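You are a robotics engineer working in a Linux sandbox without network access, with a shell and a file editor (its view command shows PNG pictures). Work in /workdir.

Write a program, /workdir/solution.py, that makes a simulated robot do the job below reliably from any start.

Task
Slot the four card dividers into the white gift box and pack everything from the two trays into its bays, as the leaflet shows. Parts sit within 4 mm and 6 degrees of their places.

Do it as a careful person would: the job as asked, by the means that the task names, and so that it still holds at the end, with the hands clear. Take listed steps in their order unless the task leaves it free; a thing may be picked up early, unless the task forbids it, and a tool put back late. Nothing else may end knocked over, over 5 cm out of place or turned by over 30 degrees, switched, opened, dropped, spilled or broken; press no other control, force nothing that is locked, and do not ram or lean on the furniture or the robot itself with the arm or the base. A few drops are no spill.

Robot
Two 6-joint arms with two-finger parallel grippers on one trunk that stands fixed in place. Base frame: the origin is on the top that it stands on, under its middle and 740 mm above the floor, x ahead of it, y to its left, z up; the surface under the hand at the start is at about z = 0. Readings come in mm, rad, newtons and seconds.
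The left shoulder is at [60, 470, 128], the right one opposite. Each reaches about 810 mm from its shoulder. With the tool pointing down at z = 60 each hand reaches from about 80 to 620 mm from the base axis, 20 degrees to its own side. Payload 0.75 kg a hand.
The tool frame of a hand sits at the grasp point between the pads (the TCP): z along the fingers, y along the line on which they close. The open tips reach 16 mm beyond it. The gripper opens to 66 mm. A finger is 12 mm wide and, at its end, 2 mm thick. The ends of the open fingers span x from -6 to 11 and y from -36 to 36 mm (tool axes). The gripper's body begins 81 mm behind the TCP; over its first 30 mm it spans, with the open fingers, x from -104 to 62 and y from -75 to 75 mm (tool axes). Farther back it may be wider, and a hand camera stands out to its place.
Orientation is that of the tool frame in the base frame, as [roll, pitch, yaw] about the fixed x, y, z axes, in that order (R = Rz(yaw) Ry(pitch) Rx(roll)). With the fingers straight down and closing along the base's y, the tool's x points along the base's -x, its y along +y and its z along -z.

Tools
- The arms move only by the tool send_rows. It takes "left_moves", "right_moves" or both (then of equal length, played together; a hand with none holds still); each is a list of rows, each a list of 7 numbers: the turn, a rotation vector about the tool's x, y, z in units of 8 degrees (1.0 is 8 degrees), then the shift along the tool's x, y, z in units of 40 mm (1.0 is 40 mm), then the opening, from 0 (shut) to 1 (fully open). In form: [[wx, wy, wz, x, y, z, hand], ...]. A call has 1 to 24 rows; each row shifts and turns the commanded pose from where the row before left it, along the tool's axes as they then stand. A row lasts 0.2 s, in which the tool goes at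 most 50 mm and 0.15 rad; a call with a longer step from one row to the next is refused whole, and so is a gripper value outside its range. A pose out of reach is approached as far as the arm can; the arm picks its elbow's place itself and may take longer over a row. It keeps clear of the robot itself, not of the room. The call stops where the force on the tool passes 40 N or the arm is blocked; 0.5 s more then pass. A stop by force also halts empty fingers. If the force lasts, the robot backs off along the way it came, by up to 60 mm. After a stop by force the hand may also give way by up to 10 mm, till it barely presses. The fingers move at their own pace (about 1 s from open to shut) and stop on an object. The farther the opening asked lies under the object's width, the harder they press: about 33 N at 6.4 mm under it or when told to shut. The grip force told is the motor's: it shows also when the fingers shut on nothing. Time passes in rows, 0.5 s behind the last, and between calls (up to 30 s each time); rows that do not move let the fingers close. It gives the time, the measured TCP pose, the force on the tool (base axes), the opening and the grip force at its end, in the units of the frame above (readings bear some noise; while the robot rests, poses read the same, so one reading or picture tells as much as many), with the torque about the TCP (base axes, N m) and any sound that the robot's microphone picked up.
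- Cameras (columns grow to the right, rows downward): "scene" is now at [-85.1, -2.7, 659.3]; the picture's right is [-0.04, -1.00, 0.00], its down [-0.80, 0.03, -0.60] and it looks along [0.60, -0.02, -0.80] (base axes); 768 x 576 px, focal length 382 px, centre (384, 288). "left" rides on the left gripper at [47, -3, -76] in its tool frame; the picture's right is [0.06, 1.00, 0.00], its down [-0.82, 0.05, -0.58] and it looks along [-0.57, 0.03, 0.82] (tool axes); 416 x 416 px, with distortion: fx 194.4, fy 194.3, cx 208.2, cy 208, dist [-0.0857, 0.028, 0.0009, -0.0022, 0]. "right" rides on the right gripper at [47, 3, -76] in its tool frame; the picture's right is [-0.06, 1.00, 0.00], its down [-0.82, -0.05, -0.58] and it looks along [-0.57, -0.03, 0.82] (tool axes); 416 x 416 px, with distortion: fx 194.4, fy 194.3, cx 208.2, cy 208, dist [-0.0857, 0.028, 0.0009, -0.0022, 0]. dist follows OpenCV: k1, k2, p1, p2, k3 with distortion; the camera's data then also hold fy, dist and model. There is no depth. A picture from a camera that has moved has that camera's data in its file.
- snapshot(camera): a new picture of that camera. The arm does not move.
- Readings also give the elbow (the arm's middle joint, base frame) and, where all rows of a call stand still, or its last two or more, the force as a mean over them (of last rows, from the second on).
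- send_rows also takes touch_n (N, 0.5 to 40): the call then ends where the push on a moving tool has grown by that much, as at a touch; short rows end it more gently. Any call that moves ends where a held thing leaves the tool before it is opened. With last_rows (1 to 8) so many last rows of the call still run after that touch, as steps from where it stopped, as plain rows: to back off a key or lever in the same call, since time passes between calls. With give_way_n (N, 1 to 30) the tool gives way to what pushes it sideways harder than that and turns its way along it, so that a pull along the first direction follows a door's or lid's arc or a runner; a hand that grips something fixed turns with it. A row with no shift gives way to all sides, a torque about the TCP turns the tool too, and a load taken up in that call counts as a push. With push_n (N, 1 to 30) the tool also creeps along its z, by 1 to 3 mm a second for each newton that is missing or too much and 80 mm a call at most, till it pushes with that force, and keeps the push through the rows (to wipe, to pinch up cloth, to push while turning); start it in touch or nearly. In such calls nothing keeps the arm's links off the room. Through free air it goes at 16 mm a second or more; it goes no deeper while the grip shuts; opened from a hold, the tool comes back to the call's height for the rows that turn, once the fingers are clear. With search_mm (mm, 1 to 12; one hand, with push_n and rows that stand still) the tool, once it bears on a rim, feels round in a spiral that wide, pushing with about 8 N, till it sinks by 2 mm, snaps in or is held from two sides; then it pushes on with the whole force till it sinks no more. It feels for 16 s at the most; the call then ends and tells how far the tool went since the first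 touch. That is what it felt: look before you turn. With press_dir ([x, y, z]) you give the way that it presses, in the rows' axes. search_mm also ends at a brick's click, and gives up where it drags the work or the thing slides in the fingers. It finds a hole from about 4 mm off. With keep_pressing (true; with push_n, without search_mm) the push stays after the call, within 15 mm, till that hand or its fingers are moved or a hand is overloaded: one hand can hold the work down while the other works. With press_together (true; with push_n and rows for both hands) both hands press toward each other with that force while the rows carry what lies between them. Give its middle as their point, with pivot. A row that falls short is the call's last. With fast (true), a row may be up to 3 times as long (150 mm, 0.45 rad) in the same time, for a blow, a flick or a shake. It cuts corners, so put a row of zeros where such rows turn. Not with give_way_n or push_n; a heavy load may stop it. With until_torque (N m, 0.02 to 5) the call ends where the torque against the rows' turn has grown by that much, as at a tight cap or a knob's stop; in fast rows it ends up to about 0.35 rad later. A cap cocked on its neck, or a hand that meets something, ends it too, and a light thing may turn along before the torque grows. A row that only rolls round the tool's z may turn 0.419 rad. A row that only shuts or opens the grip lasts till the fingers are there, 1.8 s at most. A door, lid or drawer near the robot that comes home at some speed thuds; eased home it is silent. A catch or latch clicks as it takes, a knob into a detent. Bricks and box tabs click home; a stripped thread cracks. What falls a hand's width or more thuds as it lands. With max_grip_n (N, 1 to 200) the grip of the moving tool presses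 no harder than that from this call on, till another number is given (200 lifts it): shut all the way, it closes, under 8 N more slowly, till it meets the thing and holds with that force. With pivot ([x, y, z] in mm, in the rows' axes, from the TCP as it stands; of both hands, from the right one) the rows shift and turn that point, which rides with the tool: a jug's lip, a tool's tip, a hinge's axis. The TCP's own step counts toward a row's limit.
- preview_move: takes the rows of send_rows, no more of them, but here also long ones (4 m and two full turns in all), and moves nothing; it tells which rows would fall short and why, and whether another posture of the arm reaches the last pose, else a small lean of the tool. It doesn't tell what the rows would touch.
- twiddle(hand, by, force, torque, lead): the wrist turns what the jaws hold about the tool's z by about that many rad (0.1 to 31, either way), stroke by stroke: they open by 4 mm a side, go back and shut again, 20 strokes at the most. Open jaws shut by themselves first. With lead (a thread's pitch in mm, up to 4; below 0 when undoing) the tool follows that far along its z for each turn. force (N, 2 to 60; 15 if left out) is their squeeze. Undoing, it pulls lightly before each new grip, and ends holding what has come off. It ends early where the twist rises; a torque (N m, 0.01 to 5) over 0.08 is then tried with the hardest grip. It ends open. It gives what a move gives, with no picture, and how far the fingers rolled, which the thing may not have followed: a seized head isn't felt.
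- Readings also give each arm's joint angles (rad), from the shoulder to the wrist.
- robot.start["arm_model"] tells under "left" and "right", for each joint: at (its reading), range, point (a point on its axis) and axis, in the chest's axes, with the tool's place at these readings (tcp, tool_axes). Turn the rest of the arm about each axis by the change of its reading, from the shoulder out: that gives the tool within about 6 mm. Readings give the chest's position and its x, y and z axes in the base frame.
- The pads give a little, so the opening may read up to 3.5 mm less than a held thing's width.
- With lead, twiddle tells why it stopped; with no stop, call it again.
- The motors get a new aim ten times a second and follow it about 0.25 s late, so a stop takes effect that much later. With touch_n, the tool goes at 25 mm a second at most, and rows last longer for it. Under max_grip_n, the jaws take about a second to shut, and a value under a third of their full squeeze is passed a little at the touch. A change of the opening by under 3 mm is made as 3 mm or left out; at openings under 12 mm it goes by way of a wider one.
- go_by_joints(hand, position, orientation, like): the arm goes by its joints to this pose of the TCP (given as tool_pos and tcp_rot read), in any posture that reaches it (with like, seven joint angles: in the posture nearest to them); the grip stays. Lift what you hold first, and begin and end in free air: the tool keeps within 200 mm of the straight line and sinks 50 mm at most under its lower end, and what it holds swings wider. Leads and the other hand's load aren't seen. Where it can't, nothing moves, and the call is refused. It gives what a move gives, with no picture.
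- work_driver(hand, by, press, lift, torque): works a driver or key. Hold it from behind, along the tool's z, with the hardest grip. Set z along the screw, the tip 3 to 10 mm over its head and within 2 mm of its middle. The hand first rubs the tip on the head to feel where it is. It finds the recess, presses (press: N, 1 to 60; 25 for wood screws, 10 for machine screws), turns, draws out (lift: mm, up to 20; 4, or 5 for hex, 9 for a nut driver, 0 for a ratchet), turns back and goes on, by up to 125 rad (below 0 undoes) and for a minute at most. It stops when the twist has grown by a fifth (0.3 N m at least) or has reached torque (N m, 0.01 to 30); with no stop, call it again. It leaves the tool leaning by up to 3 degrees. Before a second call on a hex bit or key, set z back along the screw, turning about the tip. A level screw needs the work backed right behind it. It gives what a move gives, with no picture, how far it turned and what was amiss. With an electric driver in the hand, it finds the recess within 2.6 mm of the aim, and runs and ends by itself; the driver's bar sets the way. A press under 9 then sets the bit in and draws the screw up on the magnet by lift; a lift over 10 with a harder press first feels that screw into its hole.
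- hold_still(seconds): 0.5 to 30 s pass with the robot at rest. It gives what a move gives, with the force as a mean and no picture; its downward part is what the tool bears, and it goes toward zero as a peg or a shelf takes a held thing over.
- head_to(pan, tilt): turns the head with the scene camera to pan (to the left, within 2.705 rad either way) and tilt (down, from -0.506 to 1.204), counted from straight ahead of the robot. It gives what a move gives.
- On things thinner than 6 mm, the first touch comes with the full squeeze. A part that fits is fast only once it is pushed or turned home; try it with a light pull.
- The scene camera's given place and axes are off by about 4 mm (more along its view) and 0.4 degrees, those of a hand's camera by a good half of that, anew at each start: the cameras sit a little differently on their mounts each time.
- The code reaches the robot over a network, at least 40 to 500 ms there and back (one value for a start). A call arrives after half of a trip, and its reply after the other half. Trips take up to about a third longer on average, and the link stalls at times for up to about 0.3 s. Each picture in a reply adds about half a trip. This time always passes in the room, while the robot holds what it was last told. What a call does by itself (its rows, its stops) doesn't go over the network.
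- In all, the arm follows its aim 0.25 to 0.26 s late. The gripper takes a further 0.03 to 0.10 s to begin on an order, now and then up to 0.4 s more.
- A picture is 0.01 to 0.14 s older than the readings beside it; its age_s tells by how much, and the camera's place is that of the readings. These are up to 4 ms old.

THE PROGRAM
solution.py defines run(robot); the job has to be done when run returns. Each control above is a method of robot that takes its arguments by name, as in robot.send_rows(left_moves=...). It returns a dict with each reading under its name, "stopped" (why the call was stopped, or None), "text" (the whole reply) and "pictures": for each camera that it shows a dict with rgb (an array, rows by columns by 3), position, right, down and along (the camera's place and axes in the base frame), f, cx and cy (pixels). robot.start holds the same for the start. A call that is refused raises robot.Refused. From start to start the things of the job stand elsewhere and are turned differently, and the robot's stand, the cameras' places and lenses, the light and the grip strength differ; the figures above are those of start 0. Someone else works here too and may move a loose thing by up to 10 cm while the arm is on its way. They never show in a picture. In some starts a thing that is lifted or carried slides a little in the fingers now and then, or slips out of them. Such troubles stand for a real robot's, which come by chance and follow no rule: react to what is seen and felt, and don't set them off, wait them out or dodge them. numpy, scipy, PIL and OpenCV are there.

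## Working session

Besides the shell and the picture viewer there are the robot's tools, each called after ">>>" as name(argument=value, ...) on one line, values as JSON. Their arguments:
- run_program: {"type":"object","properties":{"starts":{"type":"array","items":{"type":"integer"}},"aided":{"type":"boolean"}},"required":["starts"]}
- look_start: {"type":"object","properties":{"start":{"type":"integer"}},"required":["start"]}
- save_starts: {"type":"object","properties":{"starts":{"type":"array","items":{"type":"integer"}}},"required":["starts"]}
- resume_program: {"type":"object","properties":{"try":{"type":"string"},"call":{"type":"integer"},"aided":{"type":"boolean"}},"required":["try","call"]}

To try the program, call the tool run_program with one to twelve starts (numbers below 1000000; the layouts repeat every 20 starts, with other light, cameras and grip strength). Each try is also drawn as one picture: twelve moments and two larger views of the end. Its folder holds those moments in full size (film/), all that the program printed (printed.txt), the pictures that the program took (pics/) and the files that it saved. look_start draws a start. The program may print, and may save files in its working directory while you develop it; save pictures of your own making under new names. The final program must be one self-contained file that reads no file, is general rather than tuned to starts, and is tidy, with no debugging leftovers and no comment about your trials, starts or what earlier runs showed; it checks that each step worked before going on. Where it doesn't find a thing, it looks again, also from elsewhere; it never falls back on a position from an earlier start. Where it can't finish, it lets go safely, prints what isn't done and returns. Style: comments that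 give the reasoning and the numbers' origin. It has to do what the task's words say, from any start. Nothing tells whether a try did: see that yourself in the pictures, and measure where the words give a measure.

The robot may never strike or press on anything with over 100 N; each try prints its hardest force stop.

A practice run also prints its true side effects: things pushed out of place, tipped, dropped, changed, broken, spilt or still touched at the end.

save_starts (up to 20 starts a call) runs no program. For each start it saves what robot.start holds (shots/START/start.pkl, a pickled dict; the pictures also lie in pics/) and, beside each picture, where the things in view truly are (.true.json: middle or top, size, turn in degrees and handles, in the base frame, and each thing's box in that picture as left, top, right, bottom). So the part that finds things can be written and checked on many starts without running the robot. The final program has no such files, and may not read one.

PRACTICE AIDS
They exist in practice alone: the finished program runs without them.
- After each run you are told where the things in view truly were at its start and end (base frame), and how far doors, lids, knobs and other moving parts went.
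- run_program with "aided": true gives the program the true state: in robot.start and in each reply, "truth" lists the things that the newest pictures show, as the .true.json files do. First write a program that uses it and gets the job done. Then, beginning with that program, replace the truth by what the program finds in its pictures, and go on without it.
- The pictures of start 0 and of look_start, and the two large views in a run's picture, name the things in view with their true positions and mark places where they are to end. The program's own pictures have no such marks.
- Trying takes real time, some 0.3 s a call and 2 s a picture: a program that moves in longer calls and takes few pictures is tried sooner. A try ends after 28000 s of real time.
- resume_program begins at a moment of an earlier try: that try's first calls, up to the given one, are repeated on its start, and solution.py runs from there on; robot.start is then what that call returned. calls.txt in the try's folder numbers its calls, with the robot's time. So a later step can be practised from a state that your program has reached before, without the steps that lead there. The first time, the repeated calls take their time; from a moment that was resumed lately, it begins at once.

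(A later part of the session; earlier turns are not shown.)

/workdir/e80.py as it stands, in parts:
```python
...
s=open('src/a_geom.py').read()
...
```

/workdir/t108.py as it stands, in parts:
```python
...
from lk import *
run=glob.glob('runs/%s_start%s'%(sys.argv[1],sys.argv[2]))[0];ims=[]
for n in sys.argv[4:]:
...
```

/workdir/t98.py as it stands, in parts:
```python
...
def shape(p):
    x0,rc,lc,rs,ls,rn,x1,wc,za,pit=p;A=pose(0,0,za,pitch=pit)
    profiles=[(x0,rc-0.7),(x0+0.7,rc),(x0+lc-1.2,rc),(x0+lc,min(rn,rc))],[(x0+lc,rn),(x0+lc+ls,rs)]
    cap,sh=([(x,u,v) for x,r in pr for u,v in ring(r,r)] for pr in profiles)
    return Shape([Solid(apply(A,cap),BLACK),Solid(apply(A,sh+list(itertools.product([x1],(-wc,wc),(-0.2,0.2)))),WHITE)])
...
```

```bash
cd /workdir && sed -n '1000,1003p' runs/045_start81/calls.txt | cut -c1-300; ls runs/045_start81/pics | wc -l; ls runs/045_start81/pics | tail -4; for s in 81 82; do echo == $s; grep -E "==|TROUBLE|SEEK|RECOV|PLACED|EASED|FINAL" runs/046_start$s/log.txt | sed -E 's/ +/ /g; s/ [0-9]+s\]/]/; s/grip \[[^]]*\]//' | grep -v "== take" | cut -c1-110 ; done
```

```text
1000 1784.2 s send_rows
1001 1784.4 s snapshot
1002 1784.7 s snapshot
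1003 1791.4 s send_rows
902
998_left.json
998_left.png
999_right.json
999_right.png
== 81
[93] PLACED short divider 0.84/240 [ 0.2 -0.2 0. 0. 0. 0.1]
[156] PLACED short divider 0.63/234 [-0. -0.3 0.1 0. -0.1 -0.2]
[220] PLACED short divider 0.74/315 [-0. -0.1 -0.1 0.1 -0.1 -0. ]
[288] PLACED short divider 0.86/320 [ 0.1 0.5 0.1 0. -0. -0.2]
[362] PLACED long divider 0.94/532 [ 0.3 0. -0. -0. 0. 0. ]
[391] PLACED tube 0.94/109 [-0.7 -0.7 -0. -0. 0.1 -0.1]
[435] PLACED tube 0.73/106 [-0.6 -1. -0.1 -0. -0.2 0.4]
[480] PLACED tube 0.68/104 [-1.6 0.4 -0.2 -0. -0.1 -0.5]
[525] PLACED charger 0.71/40 [ 0.6 0.2 -0.2 -0. 0.1 0.2]
[577] PLACED charger 0.87/68 [ 0.2 -0.9 -0.2 -0. -0. 0.2]
[610] PLACED insert 0.90/185 [ 0.8 0.1 0.1 0. -0.1 0. ]
[670] PLACED insert 0.79/203 [-0.1 -0.2 -0. 0. -0. 0. ]
[715] PLACED dental kit 0.95/112 [ 0.2 -1. -0.1 -0. 0.1 -0.2]
[715] == ease dental kit [-1.3 -2. -0.1 -0. 0.1 -0.2]
[741] EASED dental kit 0.84/130 [-0.7 0.4 -0. 0. -0. -0.3]
[784] PLACED cotton buds 0.93/153 [-0.2 2. -0.1 0. 0.2 -0.1]
[784] == ease cotton buds [-1.7 2.5 -0.1 0. 0.2 -0.1]
[812] EASED cotton buds 0.75/168 [-1. 0.4 0. -0.1 0. -0. ]
[812] == ease cotton buds [-0.2 1.9 0. -0.1 0. -0. ]
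[836] EASED cotton buds 0.82/167 [-0.6 0.4 -0.1 -0. 0.2 -0. ]
[882] PLACED comb 0.84/177 [-0.5 0.1 0.4 -0.1 0.1 0.4]
[913] PLACED cable 0.69/197 [ 0.6 0.3 -0. 0. 0. -0.6]
[958] PLACED cable 0.64/215 [-0.9 -1.8 -0.1 0.1 0.1 0.1]
[1001] PLACED tea 0.47/91 [ 0.2 0.9 -0. -0. 0. -0.2]
[1045] PLACED towel 0.86/224 [ 0.4 -2.3 0.1 -0. 0.2 0.5]
[1045] == ease towel [ 0.4 -2.3 0.1 -0. 0.2 0.5]
[1067] EASED towel 0.88/224 [-0. -0.3 0. -0. 0.3 0.1]
[1067] == ease towel [ 0.8 -1.8 0. -0. 0.3 0.1]
[1091] EASED towel 0.92/223 [ 0.1 -1. -0. -0. 0.3 -0.1]
[1091] == ease towel [ 0.1 -1. -0. -0. 0.3 -0.1]
[1113] EASED towel 0.90/220 [-0.1 -0.6 0. 0. 0.2 -0. ]
[1155] PLACED towel 0.90/236 [-1.3 -0.5 0.1 -0. 0.2 0.3]
[1187] PLACED battery 0.95/113 [ 0.6 -0. -0.1 -0. 0. -0.3]
[1230] PLACED battery 0.81/168 [-0.6 1. -0.2 -0.1 0.2 0.1]
[1259] PLACED battery 0.96/113 [-0.3 0.9 -0.1 -0. -0. -0.6]
[1301] PLACED battery 0.74/138 [-0.1 -0.4 -0. -0. 0.1 -0.3]
[1359] PLACED bottle 0.61/120 [ 0.1 0.3 0. -0. -0. 0. ]
[1415] PLACED bottle 0.64/119 [-0.4 -0.3 0. 0. -0. -0. ]
[1415] == look over
[1429] FINAL box [0. 0. 0. 0. 0. 0.] 0.86
[1429] FINAL cotton buds [ 32.8 -41.6 4. 0.5 0.3 -0. ] 0.00
[1429] FINAL dental kit [32.9 18.3 4.5 -0.5 0.1 -0.3] 0.00
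[1429] FINAL comb [33. -8.5 4.9 0.1 0.8 -0.1] 0.33
[1429] FINAL insert [-60.7 -92.5 3.9 -0.1 -0.3 -0.6] 0.94
[1429] FINAL long divider [-26. 0.3 4.5 -0. -1.7 0.1] 0.91
[1429] FINAL short divider [-0.2 81.5 4.3 -0.6 0. 0.1] 0.83
[1429] FINAL short divider [ 0. 34.6 4.1 -0.2 0. 0.1] 0.76
[1429] FINAL short divider [ 0.1 -56.4 4. 0.8 0.1 -0. ] 0.84
[1429] FINAL tube [ 31.8 105.9 3.5 -0.1 -0.5 0.7] 0.84
[1429] FINAL tube [30.8 59.1 3.7 0.3 -0.5 0.2] 0.92
[1429] FINAL charger [-60.8 57. 3.9 0.4 0.1 0.1] 0.86
[1429] FINAL battery [ 33.7 -108.1 3.4 0. 0.3 -0.6] 0.90
[1429] FINAL charger [-59.3 104.4 4. 0.1 -0.1 1.2] 0.86
[1429] FINAL bottle [ -61.1 -109.3 4. -0.1 -0.3 0. ] 0.91
[1429] FINAL bottle [-61.1 -76.9 4. 0.1 -0. -0. ] 0.82
[1429] FINAL cable [-61.7 9.6 4.2 -0. 0.5 0.7] 0.73
[1429] FINAL battery [ 33.3 -78.4 4.1 -0.7 0.2 -0.3] 0.82
[1429] FINAL towel [ 32.5 -32.2 20.8 0.1 0.2 0.1] 0.89
[1429] FINAL towel [33.8 12.2 20.5 0.3 0.3 -0.2] 0.89
[1429] FINAL tea [-60.9 -31.5 4. -0.3 0.2 -0.3] 0.24
== 82
[102] PLACED short divider 0.81/324 [ 0.5 -0.2 -0.2 0.1 -0. -0. ]
[162] PLACED short divider 0.73/335 [ 0.2 -0.4 -0. -0. -0. 0. ]
[229] PLACED short divider 0.83/316 [ 0.2 -0.3 -0.2 0.1 -0. -0.1]
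[300] PLACED short divider 0.83/322 [-0. 0.6 0. 0. 0. -0. ]
[379] PLACED long divider 0.89/496 [ 0.1 0. -0.1 -0.1 0. -0. ]
[408] PLACED tube 0.92/113 [-0.7 -0.1 -0. -0. -0. 0.1]
[451] PLACED tube 0.91/109 [-1.3 -0.7 -0.1 -0. -0.1 0.9]
[512] PLACED tube 0.78/102 [-1.3 0.7 -0.1 -0. -0. -0.2]
[557] PLACED charger 0.85/36 [ 1.4 1.5 0. 0. 0. -1.5]
[557] == ease charger [ 1.4 1.5 0. 0. 0. -1.5]
[582] EASED charger 0.82/61 [-0. 0.5 0. -0. -0. -2.2]
[632] PLACED charger 0.92/66 [-0.1 -0.1 -0. -0. 0. 0.3]
[663] PLACED insert 0.89/183 [ 0.5 0.1 0.2 0. -0.1 0. ]
[723] PLACED insert 0.82/226 [1. 0.1 0. 0. 0. 0. ]
[768] PLACED dental kit 0.88/114 [-0.2 -1.7 -0.1 -0. 0.1 0.2]
[768] == ease dental kit [-1.7 -1.7 -0.1 -0. 0.1 0.2]
[792] EASED dental kit 0.76/131 [-0.9 0.6 0.1 -0. 0. -0.1]
[842] PLACED cotton buds 0.88/140 [-2.1 2.4 -0. -0. 0. 0. ]
[842] == ease cotton buds [-3.6 2.4 -0. -0. 0. 0. ]
[868] EASED cotton buds 0.68/169 [-1. -0.1 0. -0.1 0.1 -0.3]
[868] == ease cotton buds [-0.2 1.4 0. -0.1 0.1 -0.3]
[891] EASED cotton buds 0.82/121 [-0.8 -0.9 -0. -0. 0.2 0. ]
[933] PLACED comb 0.74/178 [ 0.6 -2.3 0.1 -0.1 0.1 0.5]
[933] == ease comb [ 0.6 -2.3 0.1 -0.1 0.1 0.5]
[960] EASED comb 0.79/171 [ 0.4 -0.3 0.3 -0.2 0.3 -0.8]
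[960] == ease cotton buds [-1.9 -2.7 -0.1 0.1 0.2 -0. ]
[985] EASED cotton buds 0.59/168 [-1.1 -0.2 -0.1 -0.1 0. 0.1]
[1016] PLACED cable 0.67/194 [-0.4 -0.3 0.1 -0. 0. -0.1]
[1060] PLACED cable 0.46/211 [-0.2 -2.1 -0.5 0.2 -0.1 1.5]
[1109] PLACED tea 0.61/103 [-0.8 1.8 -0.1 -0. 0. -0.1]
[1150] PLACED towel 0.89/231 [ 0.7 -2.9 0.1 -0. 0.2 0.3]
[1150] == ease towel [ 0.7 -2.9 0.1 -0. 0.2 0.3]
[1173] EASED towel 0.91/224 [ 1.3 -0.1 0. -0. 0.2 0.2]
[1173] == ease towel [ 2.1 -1.6 0. -0. 0.2 0.2]
[1200] EASED towel 0.80/227 [-1.5 0.5 -0.2 0.1 0.2 0. ]
[1243] PLACED towel 0.94/234 [-0.3 -0.4 -0.1 -0. 0.1 0.4]
[1243] == ease towel [-2.4 2.4 -0.3 0.2 0.3 0.4]
[1267] EASED towel 0.95/219 [ 0.2 0.7 -0.1 0.1 0.2 0.2]
[1296] PLACED battery 0.91/112 [-0.8 0.9 -0.1 -0. -0. -0. ]
[1311] TROUBLE the right arm was stopped: stopped in row 6 (right hand): the held thing left the tool; the com
[1318] SEEK battery 0.89 False
[1318] SEEK battery 0.89 False
[1324] RECOVERED battery 16 s [126.7 -15.1 14. ] yaw 18 tilt 90 TRUE [-189.4 28.3 14. ] yaw 28 tilt 90 est [-1
[1353] PLACED battery 0.96/127 [ 0.2 -0.2 -0.1 -0. -0.3 -0.1]
[1384] PLACED battery 0.83/66 [ 0.1 0.1 1. 0.1 0. -0. ]
[1417] PLACED battery 0.83/116 [ 1.5 0.5 -0.1 0. 0.1 0.3]
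[1462] PLACED battery 0.81/171 [ 0.1 -0.6 -0.3 -0. 0.2 0.1]
[1492] PLACED battery 0.93/112 [-0.1 -0.5 -0. 0. -0. 0.3]
[1534] PLACED battery 0.79/139 [ 0.6 0.9 -0.1 -0. 0.3 0.1]
[1597] PLACED bottle 0.54/125 [ 0.9 0.1 0. 0. 0. -0. ]
[1652] PLACED bottle 0.56/130 [ 1.4 -0.6 0. 0. 0.1 -0. ]
[1652] == look over
[1667] FINAL box [0. 0. 0. 0. 0. 0.] 0.83
[1667] FINAL dental kit [33. 17.5 4.5 -0.8 0.2 -1.5] 0.02
[1667] FINAL cotton buds [ 32.6 -40.8 3.7 -0.7 0.1 0. ] 0.00
[1667] FINAL comb [ 34.1 -11.5 4.9 -0.1 0.7 -0.2] 0.00
[1667] FINAL tube [31.7 59. 3.1 0.9 -0.5 -0.1] 0.85
[1667] FINAL tube [ 31.4 105.5 3.6 0.1 -0.5 1.2] 0.93
[1667] FINAL long divider [-27. 1.1 4.2 -0. -0.4 -0. ] 0.94
[1667] FINAL short divider [ 0.2 80.8 4.2 -0.9 -0.1 0.1] 0.83
[1667] FINAL short divider [ 0. 35.7 3.9 1.7 0. 0.1] 0.89
[1667] FINAL short divider [ -0.3 -56.8 4. 0.5 0. -0.3] 0.83
[1667] FINAL insert [-59.4 -92.6 3.7 0.2 -0.2 -0.6] 0.75
[1667] FINAL charger [-61.3 58.7 3.8 0.2 -0.1 0.4] 0.91
[1667] FINAL battery [ 33.8 -110.4 3.4 -0.3 0.3 -0.3] 0.89
[1667] FINAL charger [-60.7 105.3 4. 0.2 -0.3 -2. ] 0.87
[1667] FINAL towel [ 33.3 -32.3 20.5 -0.1 0.3 0.4] 0.92
[1667] FINAL bottle [ -59.8 -108.8 4. -0.1 -0.1 0. ] 0.78
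[1667] FINAL bottle [-59. -77.4 4. 0. 0.1 -0. ] 0.75
[1667] FINAL towel [33.8 10.5 20.4 0.3 0.4 0.6] 0.79
[1667] FINAL battery [ 33.9 -76.9 4. -0.4 0.2 0.4] 0.70
[1667] FINAL cable [-61.1 9. 4.3 0.3 0.7 2.5] 0.70
[1667] FINAL tea [-61.6 -30.6 3.8 -0.3 0.2 -0.2] 0.40
```

```bash
cd /workdir && cat src/e_find.py src/f_world.py
```

```text
# ----------------------------------------------------------------------------
# Finding a thing in a picture
# ----------------------------------------------------------------------------
def likeness(seen, colour, tolerance=0.2):
    """How well colours match (0 to 1), from their logs. Shade and blur may darken and dull one."""
    bright = (seen - colour).mean(-1)
    seen, colour = seen - seen.mean(-1, keepdims=True), colour - colour.mean(-1, keepdims=True)
    vivid = (seen * colour).sum(-1) / ((colour ** 2).sum(-1) + 1e-6)
    vivid = np.clip(vivid, 1 - 2.25 * tolerance, 1 + 1.25 * tolerance)
    hue = ((seen - vivid[..., None] * colour) ** 2).sum(-1)
    return np.exp(-0.5 * (hue / tolerance ** 2 + (bright / np.where(bright > 0, 0.4, 0.55)) ** 2))


def agreement(view, outline, fit, number):
    """The share of a body's outline that is there, less if it has the wrong colour."""
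    own = outline.owners == number
    colour = likeness(outline.seen(view)[own], outline.colours[own]).mean()
    return fit[outline.body == number].mean() * min(1.0, colour / 0.65)


def search(view, shape, T, half, turns, cell, count):
    """The likeliest poses of a shape, shifted from T by up to `half` and turned by any of `turns`.

    A pose scores where the shape's colour lies just inside its outline and not just outside.
    Seen on level planes, a shift of the shape is a shift of the picture, which makes that quick.
    """
    n, pad = int(half / cell), int((1.3 * shape.radius + 12) / cell)
    grid = np.arange(-n - pad, n + pad + 1) * cell
    middle = apply(T, shape.middle)
    plane = np.stack(np.meshgrid(grid + middle[0], grid + middle[1], [0.0], indexing='ij'), -1)[:, :, 0]
    logs, maps, best, best_turn = {}, {}, np.zeros((2 * n + 1,) * 2, np.float32), np.zeros((2 * n + 1,) * 2)
    for turn in turns:
        body = [(shape, about(middle, pose(yaw=turn)) @ T)]
        spacing = shape.radius * view.f[0] / np.linalg.norm(view.T[:3, 3] - middle) / 9
        outline = Outline(view, body, [0], spacing)
        points = outline.points(body)
        points[:, 2] = np.round(points[:, 2] / (3 * cell)) * 3 * cell
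        uv = view.project(points)
        to_plane = np.linalg.inv(np.stack([view.project(points + axis) - uv for axis in np.eye(3)[:2]], 2))
        sides = [points[:, :2] - middle[:2] + np.einsum('nij,nj->ni', to_plane, outline.uv - uv + k * outline.normal)
                 for k in (-1.4, 1.4)]
        sides = np.clip(np.round(np.array(sides) / cell).astype(int) + pad, 0, 2 * pad)
        total, full = np.zeros_like(best), 1e-6
        for side, i in zip(*np.nonzero(outline.owners == 0)):
            colour, height = outline.colours[side, i], points[i, 2]
            key = (height, *np.round(colour / 0.3))
            if height not in logs:
                logs[height] = np.log(sample(view.smooth, view.project(plane + (0, 0, height)))) - view.tint
            if key not in maps:
                maps[key] = likeness(logs[height], colour, shape.tolerance).astype(np.float32)
            (a, b), (c, d) = sides[side, i], sides[1 - side, i]
            total += maps[key][a:a + 2 * n + 1, b:b + 2 * n + 1] - maps[key][c:c + 2 * n + 1, d:d + 2 * n + 1]
            crease = outline.owners[1 - side, i] == 0
            full += 1 - likeness(outline.colours[1 - side, i], colour, shape.tolerance) if crease else 1
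        best_turn[total / full > best] = turn
        best = np.maximum(best, total / full)
    peaks = np.argwhere((best == cv2.dilate(best, np.ones((5, 5)))) & (best > 0))
    peaks = peaks[np.argsort(-best[peaks[:, 0], peaks[:, 1]])[:count]]
    return [(best[i, j], pose((i - n) * cell, (j - n) * cell) @ about(middle, pose(yaw=best_turn[i, j])) @ T)
            for i, j in peaks]


def hunt(views, outlines, bodies, frame, doubt):
    """The step of a frame that best lays outlines, moving with it, on the edges in their pictures.

    Many steps within the doubt are tried; each round closes in on the best ones with less blur.
    """
    random, mean, cloud = np.random.default_rng(0), np.zeros(6), 1.5 * doubt
    for blur, count in ((4.0, 4000), (3.0, 1000), (2.0, 600), (1.3, 600)):
        steps = random.multivariate_normal(mean, cloud, count)
        turns, scores = Rotation.from_rotvec(-steps[:, 3:]).as_matrix(), []
        for view, outline in zip(views, outlines):
            log = np.log(cv2.GaussianBlur(view.smooth, (0, 0), blur / 2))
            points = apply(inv(frame), outline.points(bodies)) @ turns + steps[:, None, :3]
            uv = view.pixel(apply(inv(view.T) @ frame, points))
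            change = sample(log, uv + blur * outline.normal) - sample(log, uv - blur * outline.normal)
            score = np.clip((change * outline.change).sum(2) / np.maximum(outline.contrast, 0.3), -0.6, 0.6)
            scores.append(score * view.sees(uv))
        score = np.hstack(scores).mean(1) - 0.001 * (steps @ np.linalg.inv(doubt) * steps).sum(1)
        best = steps[np.argsort(-score)[:12]]
        mean, cloud = best[:4].mean(0), 1.5 * np.cov(best.T) + 0.03 * cloud
    return mean


def sights(views, bodies, spacing):
    """The views that show enough of the first body, and its outlines in them."""
    outlines = [Outline(view, bodies + view.blinds, [0], spacing) for view in views]
    enough = [len(outline.uv) >= 8 for outline in outlines]
    return list(itertools.compress(views, enough)), list(itertools.compress(outlines, enough))


def snap(views, shape, T, others, doubt, reaches=(4.0, 2.5)):
    """Pull one shape onto the pictures' edges. Gives its pose, the share of its visible outline
    that is there (and in the right colour), and the number of points on that outline."""
    first, information = T, np.linalg.inv(doubt)
    for reach in reaches:
        bodies = [(shape, T)] + others
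        views, outlines = sights(views, bodies, 2.0)
        if not views:
            return T, 0.0, 0
        design = np.vstack([outline.motion(view, bodies)[0] for view, outline in zip(views, outlines)])
        places, worth = np.hstack([outline.find_edges(view, reach) for view, outline in zip(views, outlines)])
        step, _, fit = settle(design, places, worth, information, step_of(inv(T) @ first),
                              np.maximum(0.7, reach * np.array([0.5, 0.35, 0.25])))
        T = T @ twist(step)
    matches, counts = [], [len(outline.uv) for outline in outlines]
    for view, outline, part in zip(views, outlines, np.split(fit, np.cumsum(counts))):
        outline.motion(view, [(shape, T)] + others)
        matches.append(agreement(view, outline, part, 0))
    # A close view has many more points than a far one, but must not outvote it.
    return T, np.average(matches, weights=np.minimum(counts, 150)), len(fit)


def snaps(views, shape, T, others, doubt, count):
    """`snap` from several starts all over a doubt, since the edges of other things may trap a single one."""
    steps = np.r_[np.zeros((1, 6)), np.random.default_rng(0).multivariate_normal(np.zeros(6), doubt, count - 1)]
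    return [snap(views, shape, T @ twist(step), others, doubt) for step in steps]


def home_in(views, shape, T, others, doubt):
    """Like `snap`, but from anywhere within a wide doubt."""
    bodies = [(shape, T)] + others
    showing, outlines = sights(views, bodies, 9.0 if shape.radius > LARGE else 4.0)
    if not showing:
        return T, 0.0, 0
    return snap(views, shape, T @ twist(hunt(showing, outlines, bodies, T, doubt)), others, doubt / 9)


# ----------------------------------------------------------------------------
# What is believed about the arms, the cameras and the things: one Kalman filter
# ----------------------------------------------------------------------------
class Place:
    """A pose, `local`, on a holder: an arm, a thing, or None for the room."""

    def __init__(self, holder, local):
        self.holder, self.local = holder, local

    @property
    def pose(self):
        return self.local if self.holder is None else self.holder.pose @ self.local

    @property
    def spot(self):
        return tuple(self.local[:2, 3].round())


class Thing(Place):
    def __init__(self, kind, at):
        super().__init__(None, np.eye(4))
        self.kind, self.shape, self.at = kind, SHAPES[kind], at
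        self.match, self.points = 1.0, 0  # how the last picture agreed, and on how many points
        self.lost, self.grip = False, None
        self.covered = False  # packed under something else, where it can neither shift nor be made out
        self.before = None  # the scene camera's view before it was last taken, and its pose there
        self.tried = collections.Counter()  # grips and stopovers, so that one that keeps failing is given up

    @property
    def body(self):
        return self.shape, self.pose

    @property
    def middle(self):
        return apply(self.pose, self.shape.middle)

    def rides_on(self, other):
        return self is other or (isinstance(self.holder, Thing) and self.holder.rides_on(other))


def resting(shape, T, shift, turn, rise=0.1, tilt=0.1):
    """The doubt about a shape that can shift and turn on a level surface, but hardly rise or tilt."""
    return seen_from(T, pose(*apply(T, shape.middle)), spread((shift, shift, rise), (tilt, tilt, turn)))


def in_fingers(thing, slide, swivel):
    """The doubt about a held thing, which slides and swivels in the plane of the pads, and may sit a little askew."""
    return seen_from(thing.local, np.eye(4), spread((slide, slide / 20, slide), (swivel / 20, swivel, swivel / 4)))


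def pierces_wall(corners):
    """Whether some of a thing's corners, in the box's axes, lie well inside its walls and some outside."""
    outside = (np.abs(corners[corners[:, 2] < RIM - 3, :2]) - (BOX_X, BOX_Y)).max(1)
    return (outside < -5).any() and (outside > 1).any()


SLACK = spread(0.6, 0.2)             # what joint offsets leave unexplained of a hand's pose
MOUNT = spread((2.5, 2.5, 4), 0.25)  # how far a hand's camera sits from its given place
HEAD = 48                            # the scene camera's place in the state, after the arms'


class World:
    def __init__(self, start):
        self.arms = [Arm('left', start, 0), Arm('right', start, 24)]
        self.head = View(start['pictures']['scene']).T
        self.things, self.tints = [], {}
        # The wrist joints carry most of the 2 to 6 degrees by which a hand is misread.
        arm = block_diag(np.diag((np.array([1.2, 1.2, 1.2, 4, 2.5, 3.5]) * DEG) ** 2),
                         spread(4, 0.8), MOUNT, SLACK)
        self.doubt = block_diag(arm, arm, spread((4, 4, 7), 0.45))
        for arm in self.arms:
            # All the same, the fingertips lie within some millimetres of their reading.
            self.learn(self.sway(arm)[:3], np.zeros(3), 7.0 ** 2 * np.eye(3))

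    def add(self, kind, T):
        thing = Thing(kind, len(self.doubt))
        self.doubt = block_diag(self.doubt, np.zeros((6, 6)))
        self.stand(thing, T, resting(thing.shape, T, 5, 3, 0.2, 0.15))
        self.things.append(thing)

    def of_kind(self, *kinds):
        return [thing for thing in self.things if thing.kind in kinds]

    @property
    def box(self):
        return self.of_kind('box')[0]

    def known(self, *without):
        """The things whose places are known, but for some and for what rides on those."""
        without = [*without, *(thing for thing in self.things if thing.lost)]
        return [thing for thing in self.things if not any(thing.rides_on(other) for other in without)]

    def bodies(self, *without):
        return [thing.body for thing in self.known(*without)]

    def loaded(self, thing):
        """The shape of a thing together with what rides on it."""
        parts = [other for other in self.things if other is thing or (other.rides_on(thing) and not other.lost)]
        return joined([(part.shape, inv(thing.pose) @ part.pose) for part in parts]) if parts[1:] else thing.shape

    def support(self, thing, least=25):
        """How the last picture agreed with a thing and its load; 1 if it showed too few points of them."""
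        parts = [other for other in self.known() if other.rides_on(thing)]
        points = sum(part.points for part in parts)
        return sum(part.match * part.points for part in parts) / points if points > least else 1.0

    def ground(self, point):
        """The tray or the box that lies under a point, if any."""
        for thing in self.known():
            if thing.kind in FURNITURE and (np.abs(apply(inv(thing.pose), point)) < thing.shape.high)[:2].all():
                return thing
        return None

    def level(self, shape, T):
        """The height of the surface under a shape: a tray's floor, the box's, or the table."""
        return 0.0 if self.ground(apply(T, shape.middle)) is None else FLOOR

    def is_free(self, shape, T, *without):
        """Two things can't stand in one place, but rough poses may overlap a little. Bottles stand in the insert."""
        x, y, _ = apply(T, shape.middle)
        if x > LEAFLET + 10 and abs(y) < 220:  # the leaflet's drawings look much like the things
            return False
        for thing in self.known(*without) if shape.radius < LARGE else ():
            if thing.kind == 'box' and pierces_wall(apply(inv(thing.pose) @ T, shape.corners)):
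                return False
            if thing.kind in FURNITURE or (thing.kind == 'insert' and shape.is_round):
                continue
            offset = np.abs(apply(inv(thing.pose) @ T, shape.middle) - thing.shape.middle)
            if (offset < (thing.shape.high - thing.shape.low) / 2 + 3).all() or gap([(shape, T)], [thing.body], 0) < -4:
                return False
        return True

    def block(self, at):
        return np.eye(6, len(self.doubt), at)

    def sway(self, part):
        """The step of an arm's tool or of a thing, in its own axes, for a step of the state."""
        if part is None:
            return np.zeros((6, len(self.doubt)))
        if isinstance(part, Thing):
            return self.block(part.at) + adjoint(inv(part.local)) @ self.sway(part.holder)
        return (part.jacobian(part.q + part.error[:6])[1] @ self.block(part.at)
                + adjoint(inv(part.pose) @ part.foot) @ self.block(part.at + 6) + self.block(part.at + 18))

    def camera(self, arm):
        """The pose and the sway of an arm's camera, or of the scene camera for None."""
        if arm is None:
            return self.head, self.block(HEAD)
        return arm.camera(), adjoint(inv(arm.mount)) @ self.sway(arm) + self.block(arm.at + 12)

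    def shift(self, step):
        for arm in self.arms:
            arm.error += step[arm.at:arm.at + 24]
            arm.pose = arm.true(arm.q)
        self.head = self.head @ twist(step[HEAD:HEAD + 6])
        for thing in self.things:
            thing.local = thing.local @ twist(step[thing.at:thing.at + 6])

    def learn(self, design, news, noise):
        gain = np.linalg.solve(design @ self.doubt @ design.T + noise, design @ self.doubt).T
        self.shift(gain @ news)
        self.doubt -= gain @ design @ self.doubt
        self.doubt = (self.doubt + self.doubt.T) / 2

    def loosen(self, at, doubt, keep=1.0):
        """Add doubt to six numbers of the state, and keep only a share of what was known of them."""
        self.doubt[at:at + 6] *= keep
        self.doubt[:, at:at + 6] *= keep
        self.doubt[at:at + 6, at:at + 6] += doubt

    def moved(self, arm, before):
        """An arm's slack belongs to a posture; it fades over about 150 mm or 40 degrees."""
        distance, angle = apart(before, arm.pose)
        keep = np.exp(-distance / 150 - angle / 40)
        self.loosen(arm.at + 18, (1 - keep ** 2) * SLACK, keep)
        arm.error[18:] *= keep
        arm.pose = arm.true(arm.q)

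    def hand_over(self, thing, holder):
        """From now on the thing rides with another holder."""
        change, sway, T = np.eye(len(self.doubt)), self.sway(thing), thing.pose
        thing.holder, thing.local = holder, T if holder is None else inv(holder.pose) @ T
        change[thing.at:thing.at + 6] = sway - adjoint(inv(thing.local)) @ self.sway(holder)
        self.doubt = change @ self.doubt @ change.T

    def put(self, thing, holder, local, doubt):
        """Believe a thing to be somewhere new, whatever was believed before."""
        thing.holder, thing.local, thing.lost = holder, local, False
        self.loosen(thing.at, doubt, 0.0)

    def stand(self, thing, T, doubt):
        """Believe a thing to rest at a pose, and to ride with what lies under it."""
        holder = None if thing.kind in FURNITURE else self.ground(apply(T, thing.shape.middle))
        self.put(thing, holder, T if holder is None else inv(holder.pose) @ T, doubt)

    def view(self, picture, arm):
        view = View(picture)
        view.T, view.tint, view.blinds = self.camera(arm)[0], self.tints.get(arm, np.zeros(3)), self.blinds()
        return view

    def blinds(self):
        """The parts of the robot that may hide something."""
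        return [body for arm in self.arms for body in arm.bodies(FINGER_BLINDS)]

    def rough_step(self, view, arm, things):
        """Where a camera's pose is much in doubt, the step of the state that brings it near."""
        bodies = [thing.body for thing in things] + self.blinds()
        sway = self.camera(arm)[1]
        doubt = sway @ self.doubt @ sway.T + spread(3, 0.2)
        step = hunt([view], [Outline(view, bodies, range(len(things)), 9.0)], bodies, view.T, doubt)
        return self.doubt @ sway.T @ np.linalg.solve(doubt, -step)

    def fit(self, view, arm, things, rough):
        """Fit the state to the edges of some things, and note how each of them agrees.

        Gives the step that was made and the doubt that is left.
        """
        information, total = np.linalg.inv(self.doubt), np.zeros(len(self.doubt))
        if rough:
            total = self.rough_step(view, arm, things)
            self.shift(total)
        view.fit = 0.0
        for thing in things:
            thing.match, thing.points = 0.0, 0
        for limit in (9, 6, 4, 3) if rough else (12, 6, 3):
            view.T, camera_sway = self.camera(arm)
            bodies = [thing.body for thing in things] + self.blinds()
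            outline = Outline(view, bodies, range(len(things)))
            if len(outline.uv) < 10:
                return total, self.doubt
            of_body, of_camera = outline.motion(view, bodies)
            design = of_camera @ camera_sway
            for number, thing in enumerate(things):
                design[outline.body == number] += of_body[outline.body == number] @ self.sway(thing)
            reach = np.clip(1.5 + 2.5 * np.sqrt((design @ self.doubt * design).sum(1)), 2, limit)
            # From close by, the errors of the shapes count for more than those of the picture.
            finest = np.maximum(0.7, 1.2 * np.linalg.norm(of_body[:, :3], axis=1))
            widths = [np.maximum(finest, reach * share) for share in (0.5, 0.4, 0.3, 0.22)]
            step, normal, fit = settle(design, *outline.find_edges(view, reach), information, -total, widths)
            self.shift(step)
            total = total + step
        view.T, view.fit, view.blinds = self.camera(arm)[0], fit.mean(), self.blinds()
        outline.motion(view, [thing.body for thing in things])
        light = outline.colours.min(2) > np.log(60)
        if light.any() and view.fit > 0.45:
            view.tint = view.tint + 0.7 * np.median((outline.seen(view) - outline.colours)[light], axis=0)
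        for number in np.unique(outline.body):
            things[number].match = agreement(view, outline, fit, number)
            things[number].points = (outline.body == number).sum()
        doubt = np.linalg.inv(normal)
        return total, (doubt + doubt.T) / 2

    def look(self, picture, arm, rough=False):
        """Learn from one picture. A thing that plainly isn't there is left out, lest it mislead."""
        things = self.known()
        for thing in things:
            if not thing.covered:  # no shape is exact, so many pictures must not add up to certainty
                self.loosen(thing.at, spread((0.1, 0.1, 0.02), (0.02, 0.02, 0.05)))
        self.loosen(HEAD if arm is None else arm.at + 18, spread(0.1, 0.03))
        view = self.view(picture, arm)
        step, doubt = self.fit(view, arm, things, rough)
        absent = [thing for thing in things if self.support(thing) < (0.3 if thing.kind in FURNITURE else 0.2)]
        there = self.known(*absent)
        if 0 < len(there) < len(things) and not rough:
            self.shift(-step)
            view = self.view(picture, arm)
            doubt = self.fit(view, arm, there, rough)[1]
        self.doubt, self.tints[arm] = doubt, view.tint
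        return view

    def look_together(self, pictures, arms):
        """Learn from the pictures of several hands, and note how each thing agrees with all of them."""
        views, sums = [], np.zeros((len(self.things), 2))
        for picture, arm in zip(pictures, arms):
            views.append(self.look(picture, arm))
            sums += [(thing.match * thing.points, thing.points) for thing in self.things]
        for thing, (total, points) in zip(self.things, sums):
            thing.match, thing.points = total / max(points, 1), points
        return views

    def chase(self, views, thing, doubt, perches=()):
        """Seek a thing within a wide doubt, or caught up near some perches. Believe only a far better match."""
        shape, others = self.loaded(thing), self.bodies(thing)
        _, before, shown = snap(views, shape, thing.pose, others, spread(0.3, 0.2), [2.5])
        if before > (0.7 if perches else 0.6):
            return False
        # A slight tilt is more often a misfit than a thing that has caught on something.
        fits = [fit for fit in (home_in(views, shape, T, others, resting(shape, T, 5, 5, 4, 7)) for T in perches)
                if (apply(fit[0], shape.corners) - apply(thing.pose, shape.corners))[:, 2].max() > 5]
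        fits += [home_in(views, shape, thing.pose, others, doubt)] + snaps(views, shape, thing.pose, others, doubt, 30)
        # What is held stands out from the rest, so less proves enough; but not the white tube over the white box.
        margin = 0.11 if thing.holder in self.arms and thing.kind != 'tube' else 0.18
        for T, match, points in sorted(fits, key=lambda fit: -fit[1]):
            sunk = thing.kind not in FURNITURE and lowest(shape, T) < self.level(shape, T) - 2.5
            better = match > max(0.4, before + margin) and points > np.clip(0.6 * shown, 25, 200)
            if better and not sunk and self.is_free(thing.shape, T, thing):
                thing.local = thing.local @ inv(thing.pose) @ T
                self.loosen(thing.at, doubt / 16)
                return True
        return False

    def align_fingers(self, pictures, arm):
        """The open fingers' tips show how the camera sits on the hand. Tells whether they were made out.

        In the mean of several pictures the fingers stay sharp while the background fades.
        """
        view = View(dict(pictures[0], rgb=np.mean([picture['rgb'] for picture in pictures], axis=0)))
        fingers, step = hand_bodies(pose(z=1000), OPEN, FINGERS)[:2], np.zeros(6)
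        for reach in (None, 6, 3, 2):
            view.T = pose(z=1000) @ arm.mount @ twist(step)
            outline = Outline(view, fingers, [0, 1], 1.5)
            outline.keep((outline.local[:, 2] > -20) & (outline.owners < 0).any(0))
            if reach is None:
                step -= hunt([view], [outline], fingers, view.T, MOUNT)
                continue
            widths = np.maximum(0.7, reach * np.array([0.5, 0.35, 0.25]))
            more, normal, fit = settle(outline.motion(view, fingers)[1], *outline.find_edges(view, reach),
                                       np.linalg.inv(MOUNT), -step, widths)
            step += more
        if fit.mean() > 0.85:
            self.learn(self.block(arm.at + 12), step - arm.error[12:18], np.linalg.inv(normal) + spread(0.3, 0.1))
        return fit.mean() > 0.85
```

```bash
cd /workdir && cat src/b_view.py; cat runs/045_start82/pics/999_*.json | head -c 900
```

```text
# ----------------------------------------------------------------------------
# Pictures, and the edges of shapes in them
# ----------------------------------------------------------------------------
class View:
    """One picture. T is the camera's pose (x right, y down, z along)."""

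    def __init__(self, picture):
        self.rgb = np.asarray(picture['rgb'])
        self.smooth = cv2.GaussianBlur(self.rgb.astype(np.float32), (0, 0), 0.5) + np.float32(DARK)
        self.f = np.array([picture['f'], picture.get('fy', picture['f'])], float)
        # The centre is given from the picture's corner; arrays count from the first pixel's middle.
        self.centre = np.array([picture['cx'], picture['cy']], float) - 0.5
        self.dist = np.asarray(picture.get('dist', np.zeros(5)), float)
        axes = np.array([picture['right'], picture['down'], picture['along']], float).T
        self.T = np.eye(4)
        self.T[:3, :3] = Rotation.from_matrix(axes).as_matrix()
        self.T[:3, 3] = picture['position']
        # Only the hands' cameras distort, and the gripper's body may cover their last rows.
        self.size = np.array(self.rgb.shape[1::-1]) * (1, 0.87 if self.dist.any() else 1)

    def pixel(self, points):
        """Project points that are given in the camera's own axes."""
        depth = np.maximum(points[..., 2], 1.0)
        x, y = points[..., 0] / depth, points[..., 1] / depth
        if self.dist.any():
            # Far outside the lens's field its polynomial means nothing, so it is capped there.
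            r2 = np.minimum(x * x + y * y, 3.0)
            k1, k2, p1, p2, k3 = self.dist
            gain = 1 + r2 * (k1 + r2 * (k2 + r2 * k3))
            x, y = (x * gain + 2 * p1 * x * y + p2 * (r2 + 2 * x * x),
                    y * gain + 2 * p2 * x * y + p1 * (r2 + 2 * y * y))
        return np.stack([x, y], -1) * self.f + self.centre

    def project(self, points):
        return self.pixel(apply(inv(self.T), points))

    def sees(self, uv, margin=3):
        return ((uv >= margin) & (uv <= self.size - 1 - margin)).all(-1)


def sample(image, uv):
    """An image's values between its pixels. OpenCV takes the places in rows of limited length."""
    flat = uv.reshape(-1, 2).astype(np.float32)
    padded = np.r_[flat, np.zeros((-len(flat) % 1024 or 1024, 2), np.float32)].reshape(-1, 1024, 2)
    values = cv2.remap(image, padded, None, cv2.INTER_LINEAR, borderMode=cv2.BORDER_REPLICATE)
    return values.reshape(-1, *image.shape[2:])[:len(flat)].reshape(*uv.shape[:-1], *image.shape[2:])


def telling_change(changes):
    """The mix of colour channels that best shows each of some changes of log colour.

    A shadow easily reverses a small change of brightness, so there the change of hue counts.
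    Deep shade reverses a large one too, so a strong change of hue counts alone.
    """
    bright = changes.mean(1, keepdims=True)
    hue = changes - bright
    size = np.linalg.norm(hue, axis=1, keepdims=True)
    share = (size < 0.53) * bright ** 4 / (bright ** 4 + np.clip(size, 1e-4, 0.15) ** 4)
    return unit(hue + share * bright) / np.sqrt(3)


class Outline:
    """Points on the visible edges of the wanted bodies, as a view should show them.

    For each point: its body, its place on that body, its pixel, the edge's normal in the
    picture, and the colours and bodies expected before and behind the edge along that normal.
    """

    def __init__(self, view, bodies, wanted, spacing=3.0):
        origin, rows = view.T[:3, 3], []
        for number in wanted:
            shape, T = bodies[number]
            e = shape.edges
            sight = unit(e[:, :3] - apply(inv(T), origin))
            front1, front2 = ((sight * e[:, k:k + 3]).sum(1) < -shape.gloss for k in (7, 10))
            crease = (e[:, 7:10] * e[:, 10:13]).sum(1) < 0.6
            index = np.flatnonzero((front1 != front2) | (crease & front1))
            to_camera = inv(view.T) @ T
            P, tangent = apply(to_camera, e[index, :3]), e[index, 3:6] @ to_camera[:3, :3].T
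            uv = view.pixel(P)
            run = (view.pixel(P + 0.1 * tangent) - uv) * 10
            length = np.linalg.norm(run, axis=1) * e[index, 6] * ((P[:, 2] > 15) & view.sees(uv))
            keep = np.diff(np.floor(np.r_[0, np.cumsum(length)] / spacing)) > 0
            rows.append(np.c_[np.full(len(P), number), e[index, :3], P, tangent, uv, unit(run)][keep])
        body, local, P, tangent, uv, run = np.hsplit(np.vstack(rows), (1, 4, 7, 10, 12))
        body, normal = body[:, 0].astype(int), np.c_[-run[:, 1], run[:, 0]]
        across = unit(np.cross(P, tangent))
        across *= np.sign(((view.pixel(P + 0.1 * across) - uv) * normal).sum(1))[:, None]
        # One ray meets the edge, and one passes 0.6 px to either side of it.
        rays = np.vstack([unit(unit(P) + side * 0.6 / view.f[0] * across) for side in (0, -1, 1)])
        rays = rays @ view.T[:3, :3].T
        depth, owner, colour, up = (np.array(np.split(values, 3)) for values in cast(bodies, origin, rays))
        distance = np.linalg.norm(P, axis=1)
        # What lies close behind the edge of a light top face is in the thing's shade: darker by a third, as measured.
        shady = (np.abs(depth[1:] - distance - 32) < 28) & (up[:0:-1] > 0.6) & (colour[:0:-1].mean(2) > np.log(110))
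        colour[1:][shady] -= 0.35
        change = telling_change(colour[2] - colour[1])
        contrast = (change * (colour[2] - colour[1])).sum(1)
        keep = (depth[0] > distance - 0.8) & (contrast > 0.08) & (owner[1:] == body).any(0)
        # Where a thing stands on something, its edge is lost in the shade of the corner.
        keep &= (local[:, 2] >= 1.5) | (depth[1:].max(0) >= distance + 5)
        self.body, self.local, self.uv, self.normal = body[keep], local[keep], uv[keep], normal[keep]
        self.colours, self.owners = colour[1:, keep], owner[1:, keep]
        self.change, self.contrast = change[keep], contrast[keep]

    def keep(self, which):
        for name in ('body', 'local', 'uv', 'normal', 'change', 'contrast'):
            setattr(self, name, getattr(self, name)[which])
        self.colours, self.owners = self.colours[:, which], self.owners[:, which]

    def points(self, bodies):
        poses = np.array([T for _, T in bodies])[self.body]
        return np.einsum('nij,nj->ni', poses[:, :3, :3], self.local) + poses[:, :3, 3]

    def motion(self, view, bodies):
        """Project anew; tell how far each point moves along its normal for a step of its body
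        and for one of the camera."""
        P = apply(inv(view.T), self.points(bodies))
        self.uv = view.pixel(P)
        pull = np.stack([((view.pixel(P + 0.05 * axis) - self.uv) * self.normal).sum(1) / 0.05
                         for axis in np.eye(3)], 1)
        turns = np.array([T[:3, :3] for _, T in bodies])[self.body]
        on_body = np.einsum('nji,nj->ni', turns, pull @ view.T[:3, :3].T)
        by_turn = np.cross(self.local, on_body)
        by_turn[np.array([shape.is_round for shape, _ in bodies])[self.body], 2] = 0
        return np.c_[on_body, by_turn], -np.c_[pull, np.cross(P, pull)]

    def seen(self, view):
        """The log of the colours that the picture has on both sides of each point."""
        return np.log(sample(view.smooth, np.stack([self.uv + k * self.normal for k in (-1.5, 1.5)]))) - view.tint

    def find_edges(self, view, reach):
        """Up to four edges within reach px of each point: their offsets and worth (0 to 1)."""
        reach = np.broadcast_to(reach, len(self.uv))[:, None]
        far = np.ceil(reach.max(initial=1.0)) + 1
        offsets = np.arange(-far, far + 0.1, 0.5)
        along = np.c_[self.normal[:, 1], -self.normal[:, 0]]
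        line = self.uv[:, None] + self.normal[:, None] * offsets[:, None]
        profile = sum(sample(view.smooth, line + along[:, None] * k) for k in (-1.2, 0, 1.2)) / 3
        # Blur acts on the plain values, so they place an edge; their log weighs it, in shade too.
        plain, log = (np.einsum('nkc,nc->nk', values, self.change) for values in (profile, np.log(profile)))
        slope = plain[:, 2:] - plain[:, :-2]
        before, here, after = slope[:, :-2], slope[:, 1:-1], slope[:, 2:]
        bend = np.minimum(before - 2 * here + after, -1e-9)
        place = offsets[2:-2] + 0.25 * np.clip((before - after) / bend, -1, 1)
        # A sharp edge spreads over about 3 px, and shade may take half of its contrast.
        strong = np.clip(self.contrast / 7, 0.025, 0.09)[:, None]
        worth = np.clip((log[:, 3:-1] - log[:, 1:-3] - 0.008) / strong, 0, 1)
        worth *= (here >= before) & (here > after) & (np.abs(place) <= reach) & view.sees(line[:, 2:-2], 1)
        best = np.argsort(-worth * (1 - 0.05 * np.abs(place) / reach), axis=1)[:, :4]
        return np.take_along_axis(place, best, 1), np.take_along_axis(worth, best, 1)


def settle(design, places, worth, information, offset, widths):
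    """Robust least squares: the step that puts the points on edges found near them.

    Each point is shared among its edges by how well they agree; the width of that agreement
    shrinks from pass to pass. `information` and `offset` are the prior: the weight of, and the
    way back to, what was believed before. Also gives the new information and each point's fit.
    """
    step = np.zeros(design.shape[1])
    for width in widths:
        width = np.broadcast_to(width, len(places))
        miss = places - (design @ step)[:, None]
        share = worth * np.exp(-0.5 * (miss / width[:, None]) ** 2)
        share /= share.sum(1, keepdims=True) + 0.25
        # Errors along one edge go together: seven points count as one of 0.4 px.
        weight = share.sum(1) / (7 * np.maximum(0.4, 0.5 * width) ** 2)
        aim = (share * places).sum(1) / (share.sum(1) + 1e-9)
        normal = design.T @ (design * weight[:, None]) + information
        step = np.linalg.solve(normal, design.T @ (weight * aim) + information @ offset)
    miss = places - (design @ step)[:, None]
    return step, normal, (worth * np.exp(-0.5 * (miss / 0.9) ** 2)).max(1, initial=0)
{"position": [318.4, 222.8, 119.9], "right": [0.9945, 0.0963, -0.0408], "down": [0.1025, -0.8183, 0.5656], "along": [0.021, -0.5667, -0.8236], "f": 194.4, "cx": 208.2, "cy": 208.0, "fy": 194.3, "dist": [-0.0857, 0.028, 0.0009, -0.0022, 0], "model": "radial", "age_s": 0.031}
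```

```bash
cd /workdir && cat > pm.py <<'E'
"""pm.py run start side first last step [scale] : montage of a try's pictures"""
import sys,glob,cv2,numpy as np,os
run='runs/%s_start%s'%tuple(sys.argv[1:3]);side=sys.argv[3];a,b,st=map(int,sys.argv[4:7]);sc=float(sys.argv[7]) if sys.argv[7:] else 0.55
num=lambda s:int(os.path.basename(s).split('_')[0])
fs=[f for f in sorted(glob.glob(run+'/pics/*_%s.png'%side),key=num) if a<=num(f)<=b][::st]
ims=[]
for f in fs:
    im=cv2.imread(f)[::-1,::-1];im=cv2.resize(im,None,fx=sc,fy=sc,interpolation=cv2.INTER_AREA if sc<1 else cv2.INTER_CUBIC)
    cv2.putText(im,str(num(f)),(5,20),0,0.6,(255,255,0),2);ims.append(im)
n=max(1,int(1620//ims[0].shape[1]))
while len(ims)%n: ims.append(ims[0]*0)
cv2.imwrite('v/a.png',np.vstack([np.hstack(ims[i:i+n]) for i in range(0,len(ims),n)]));print(len(fs))
E
rm -f v/a.png; python3 pm.py 045 82 right 740 1160 3
```

```text
19
```

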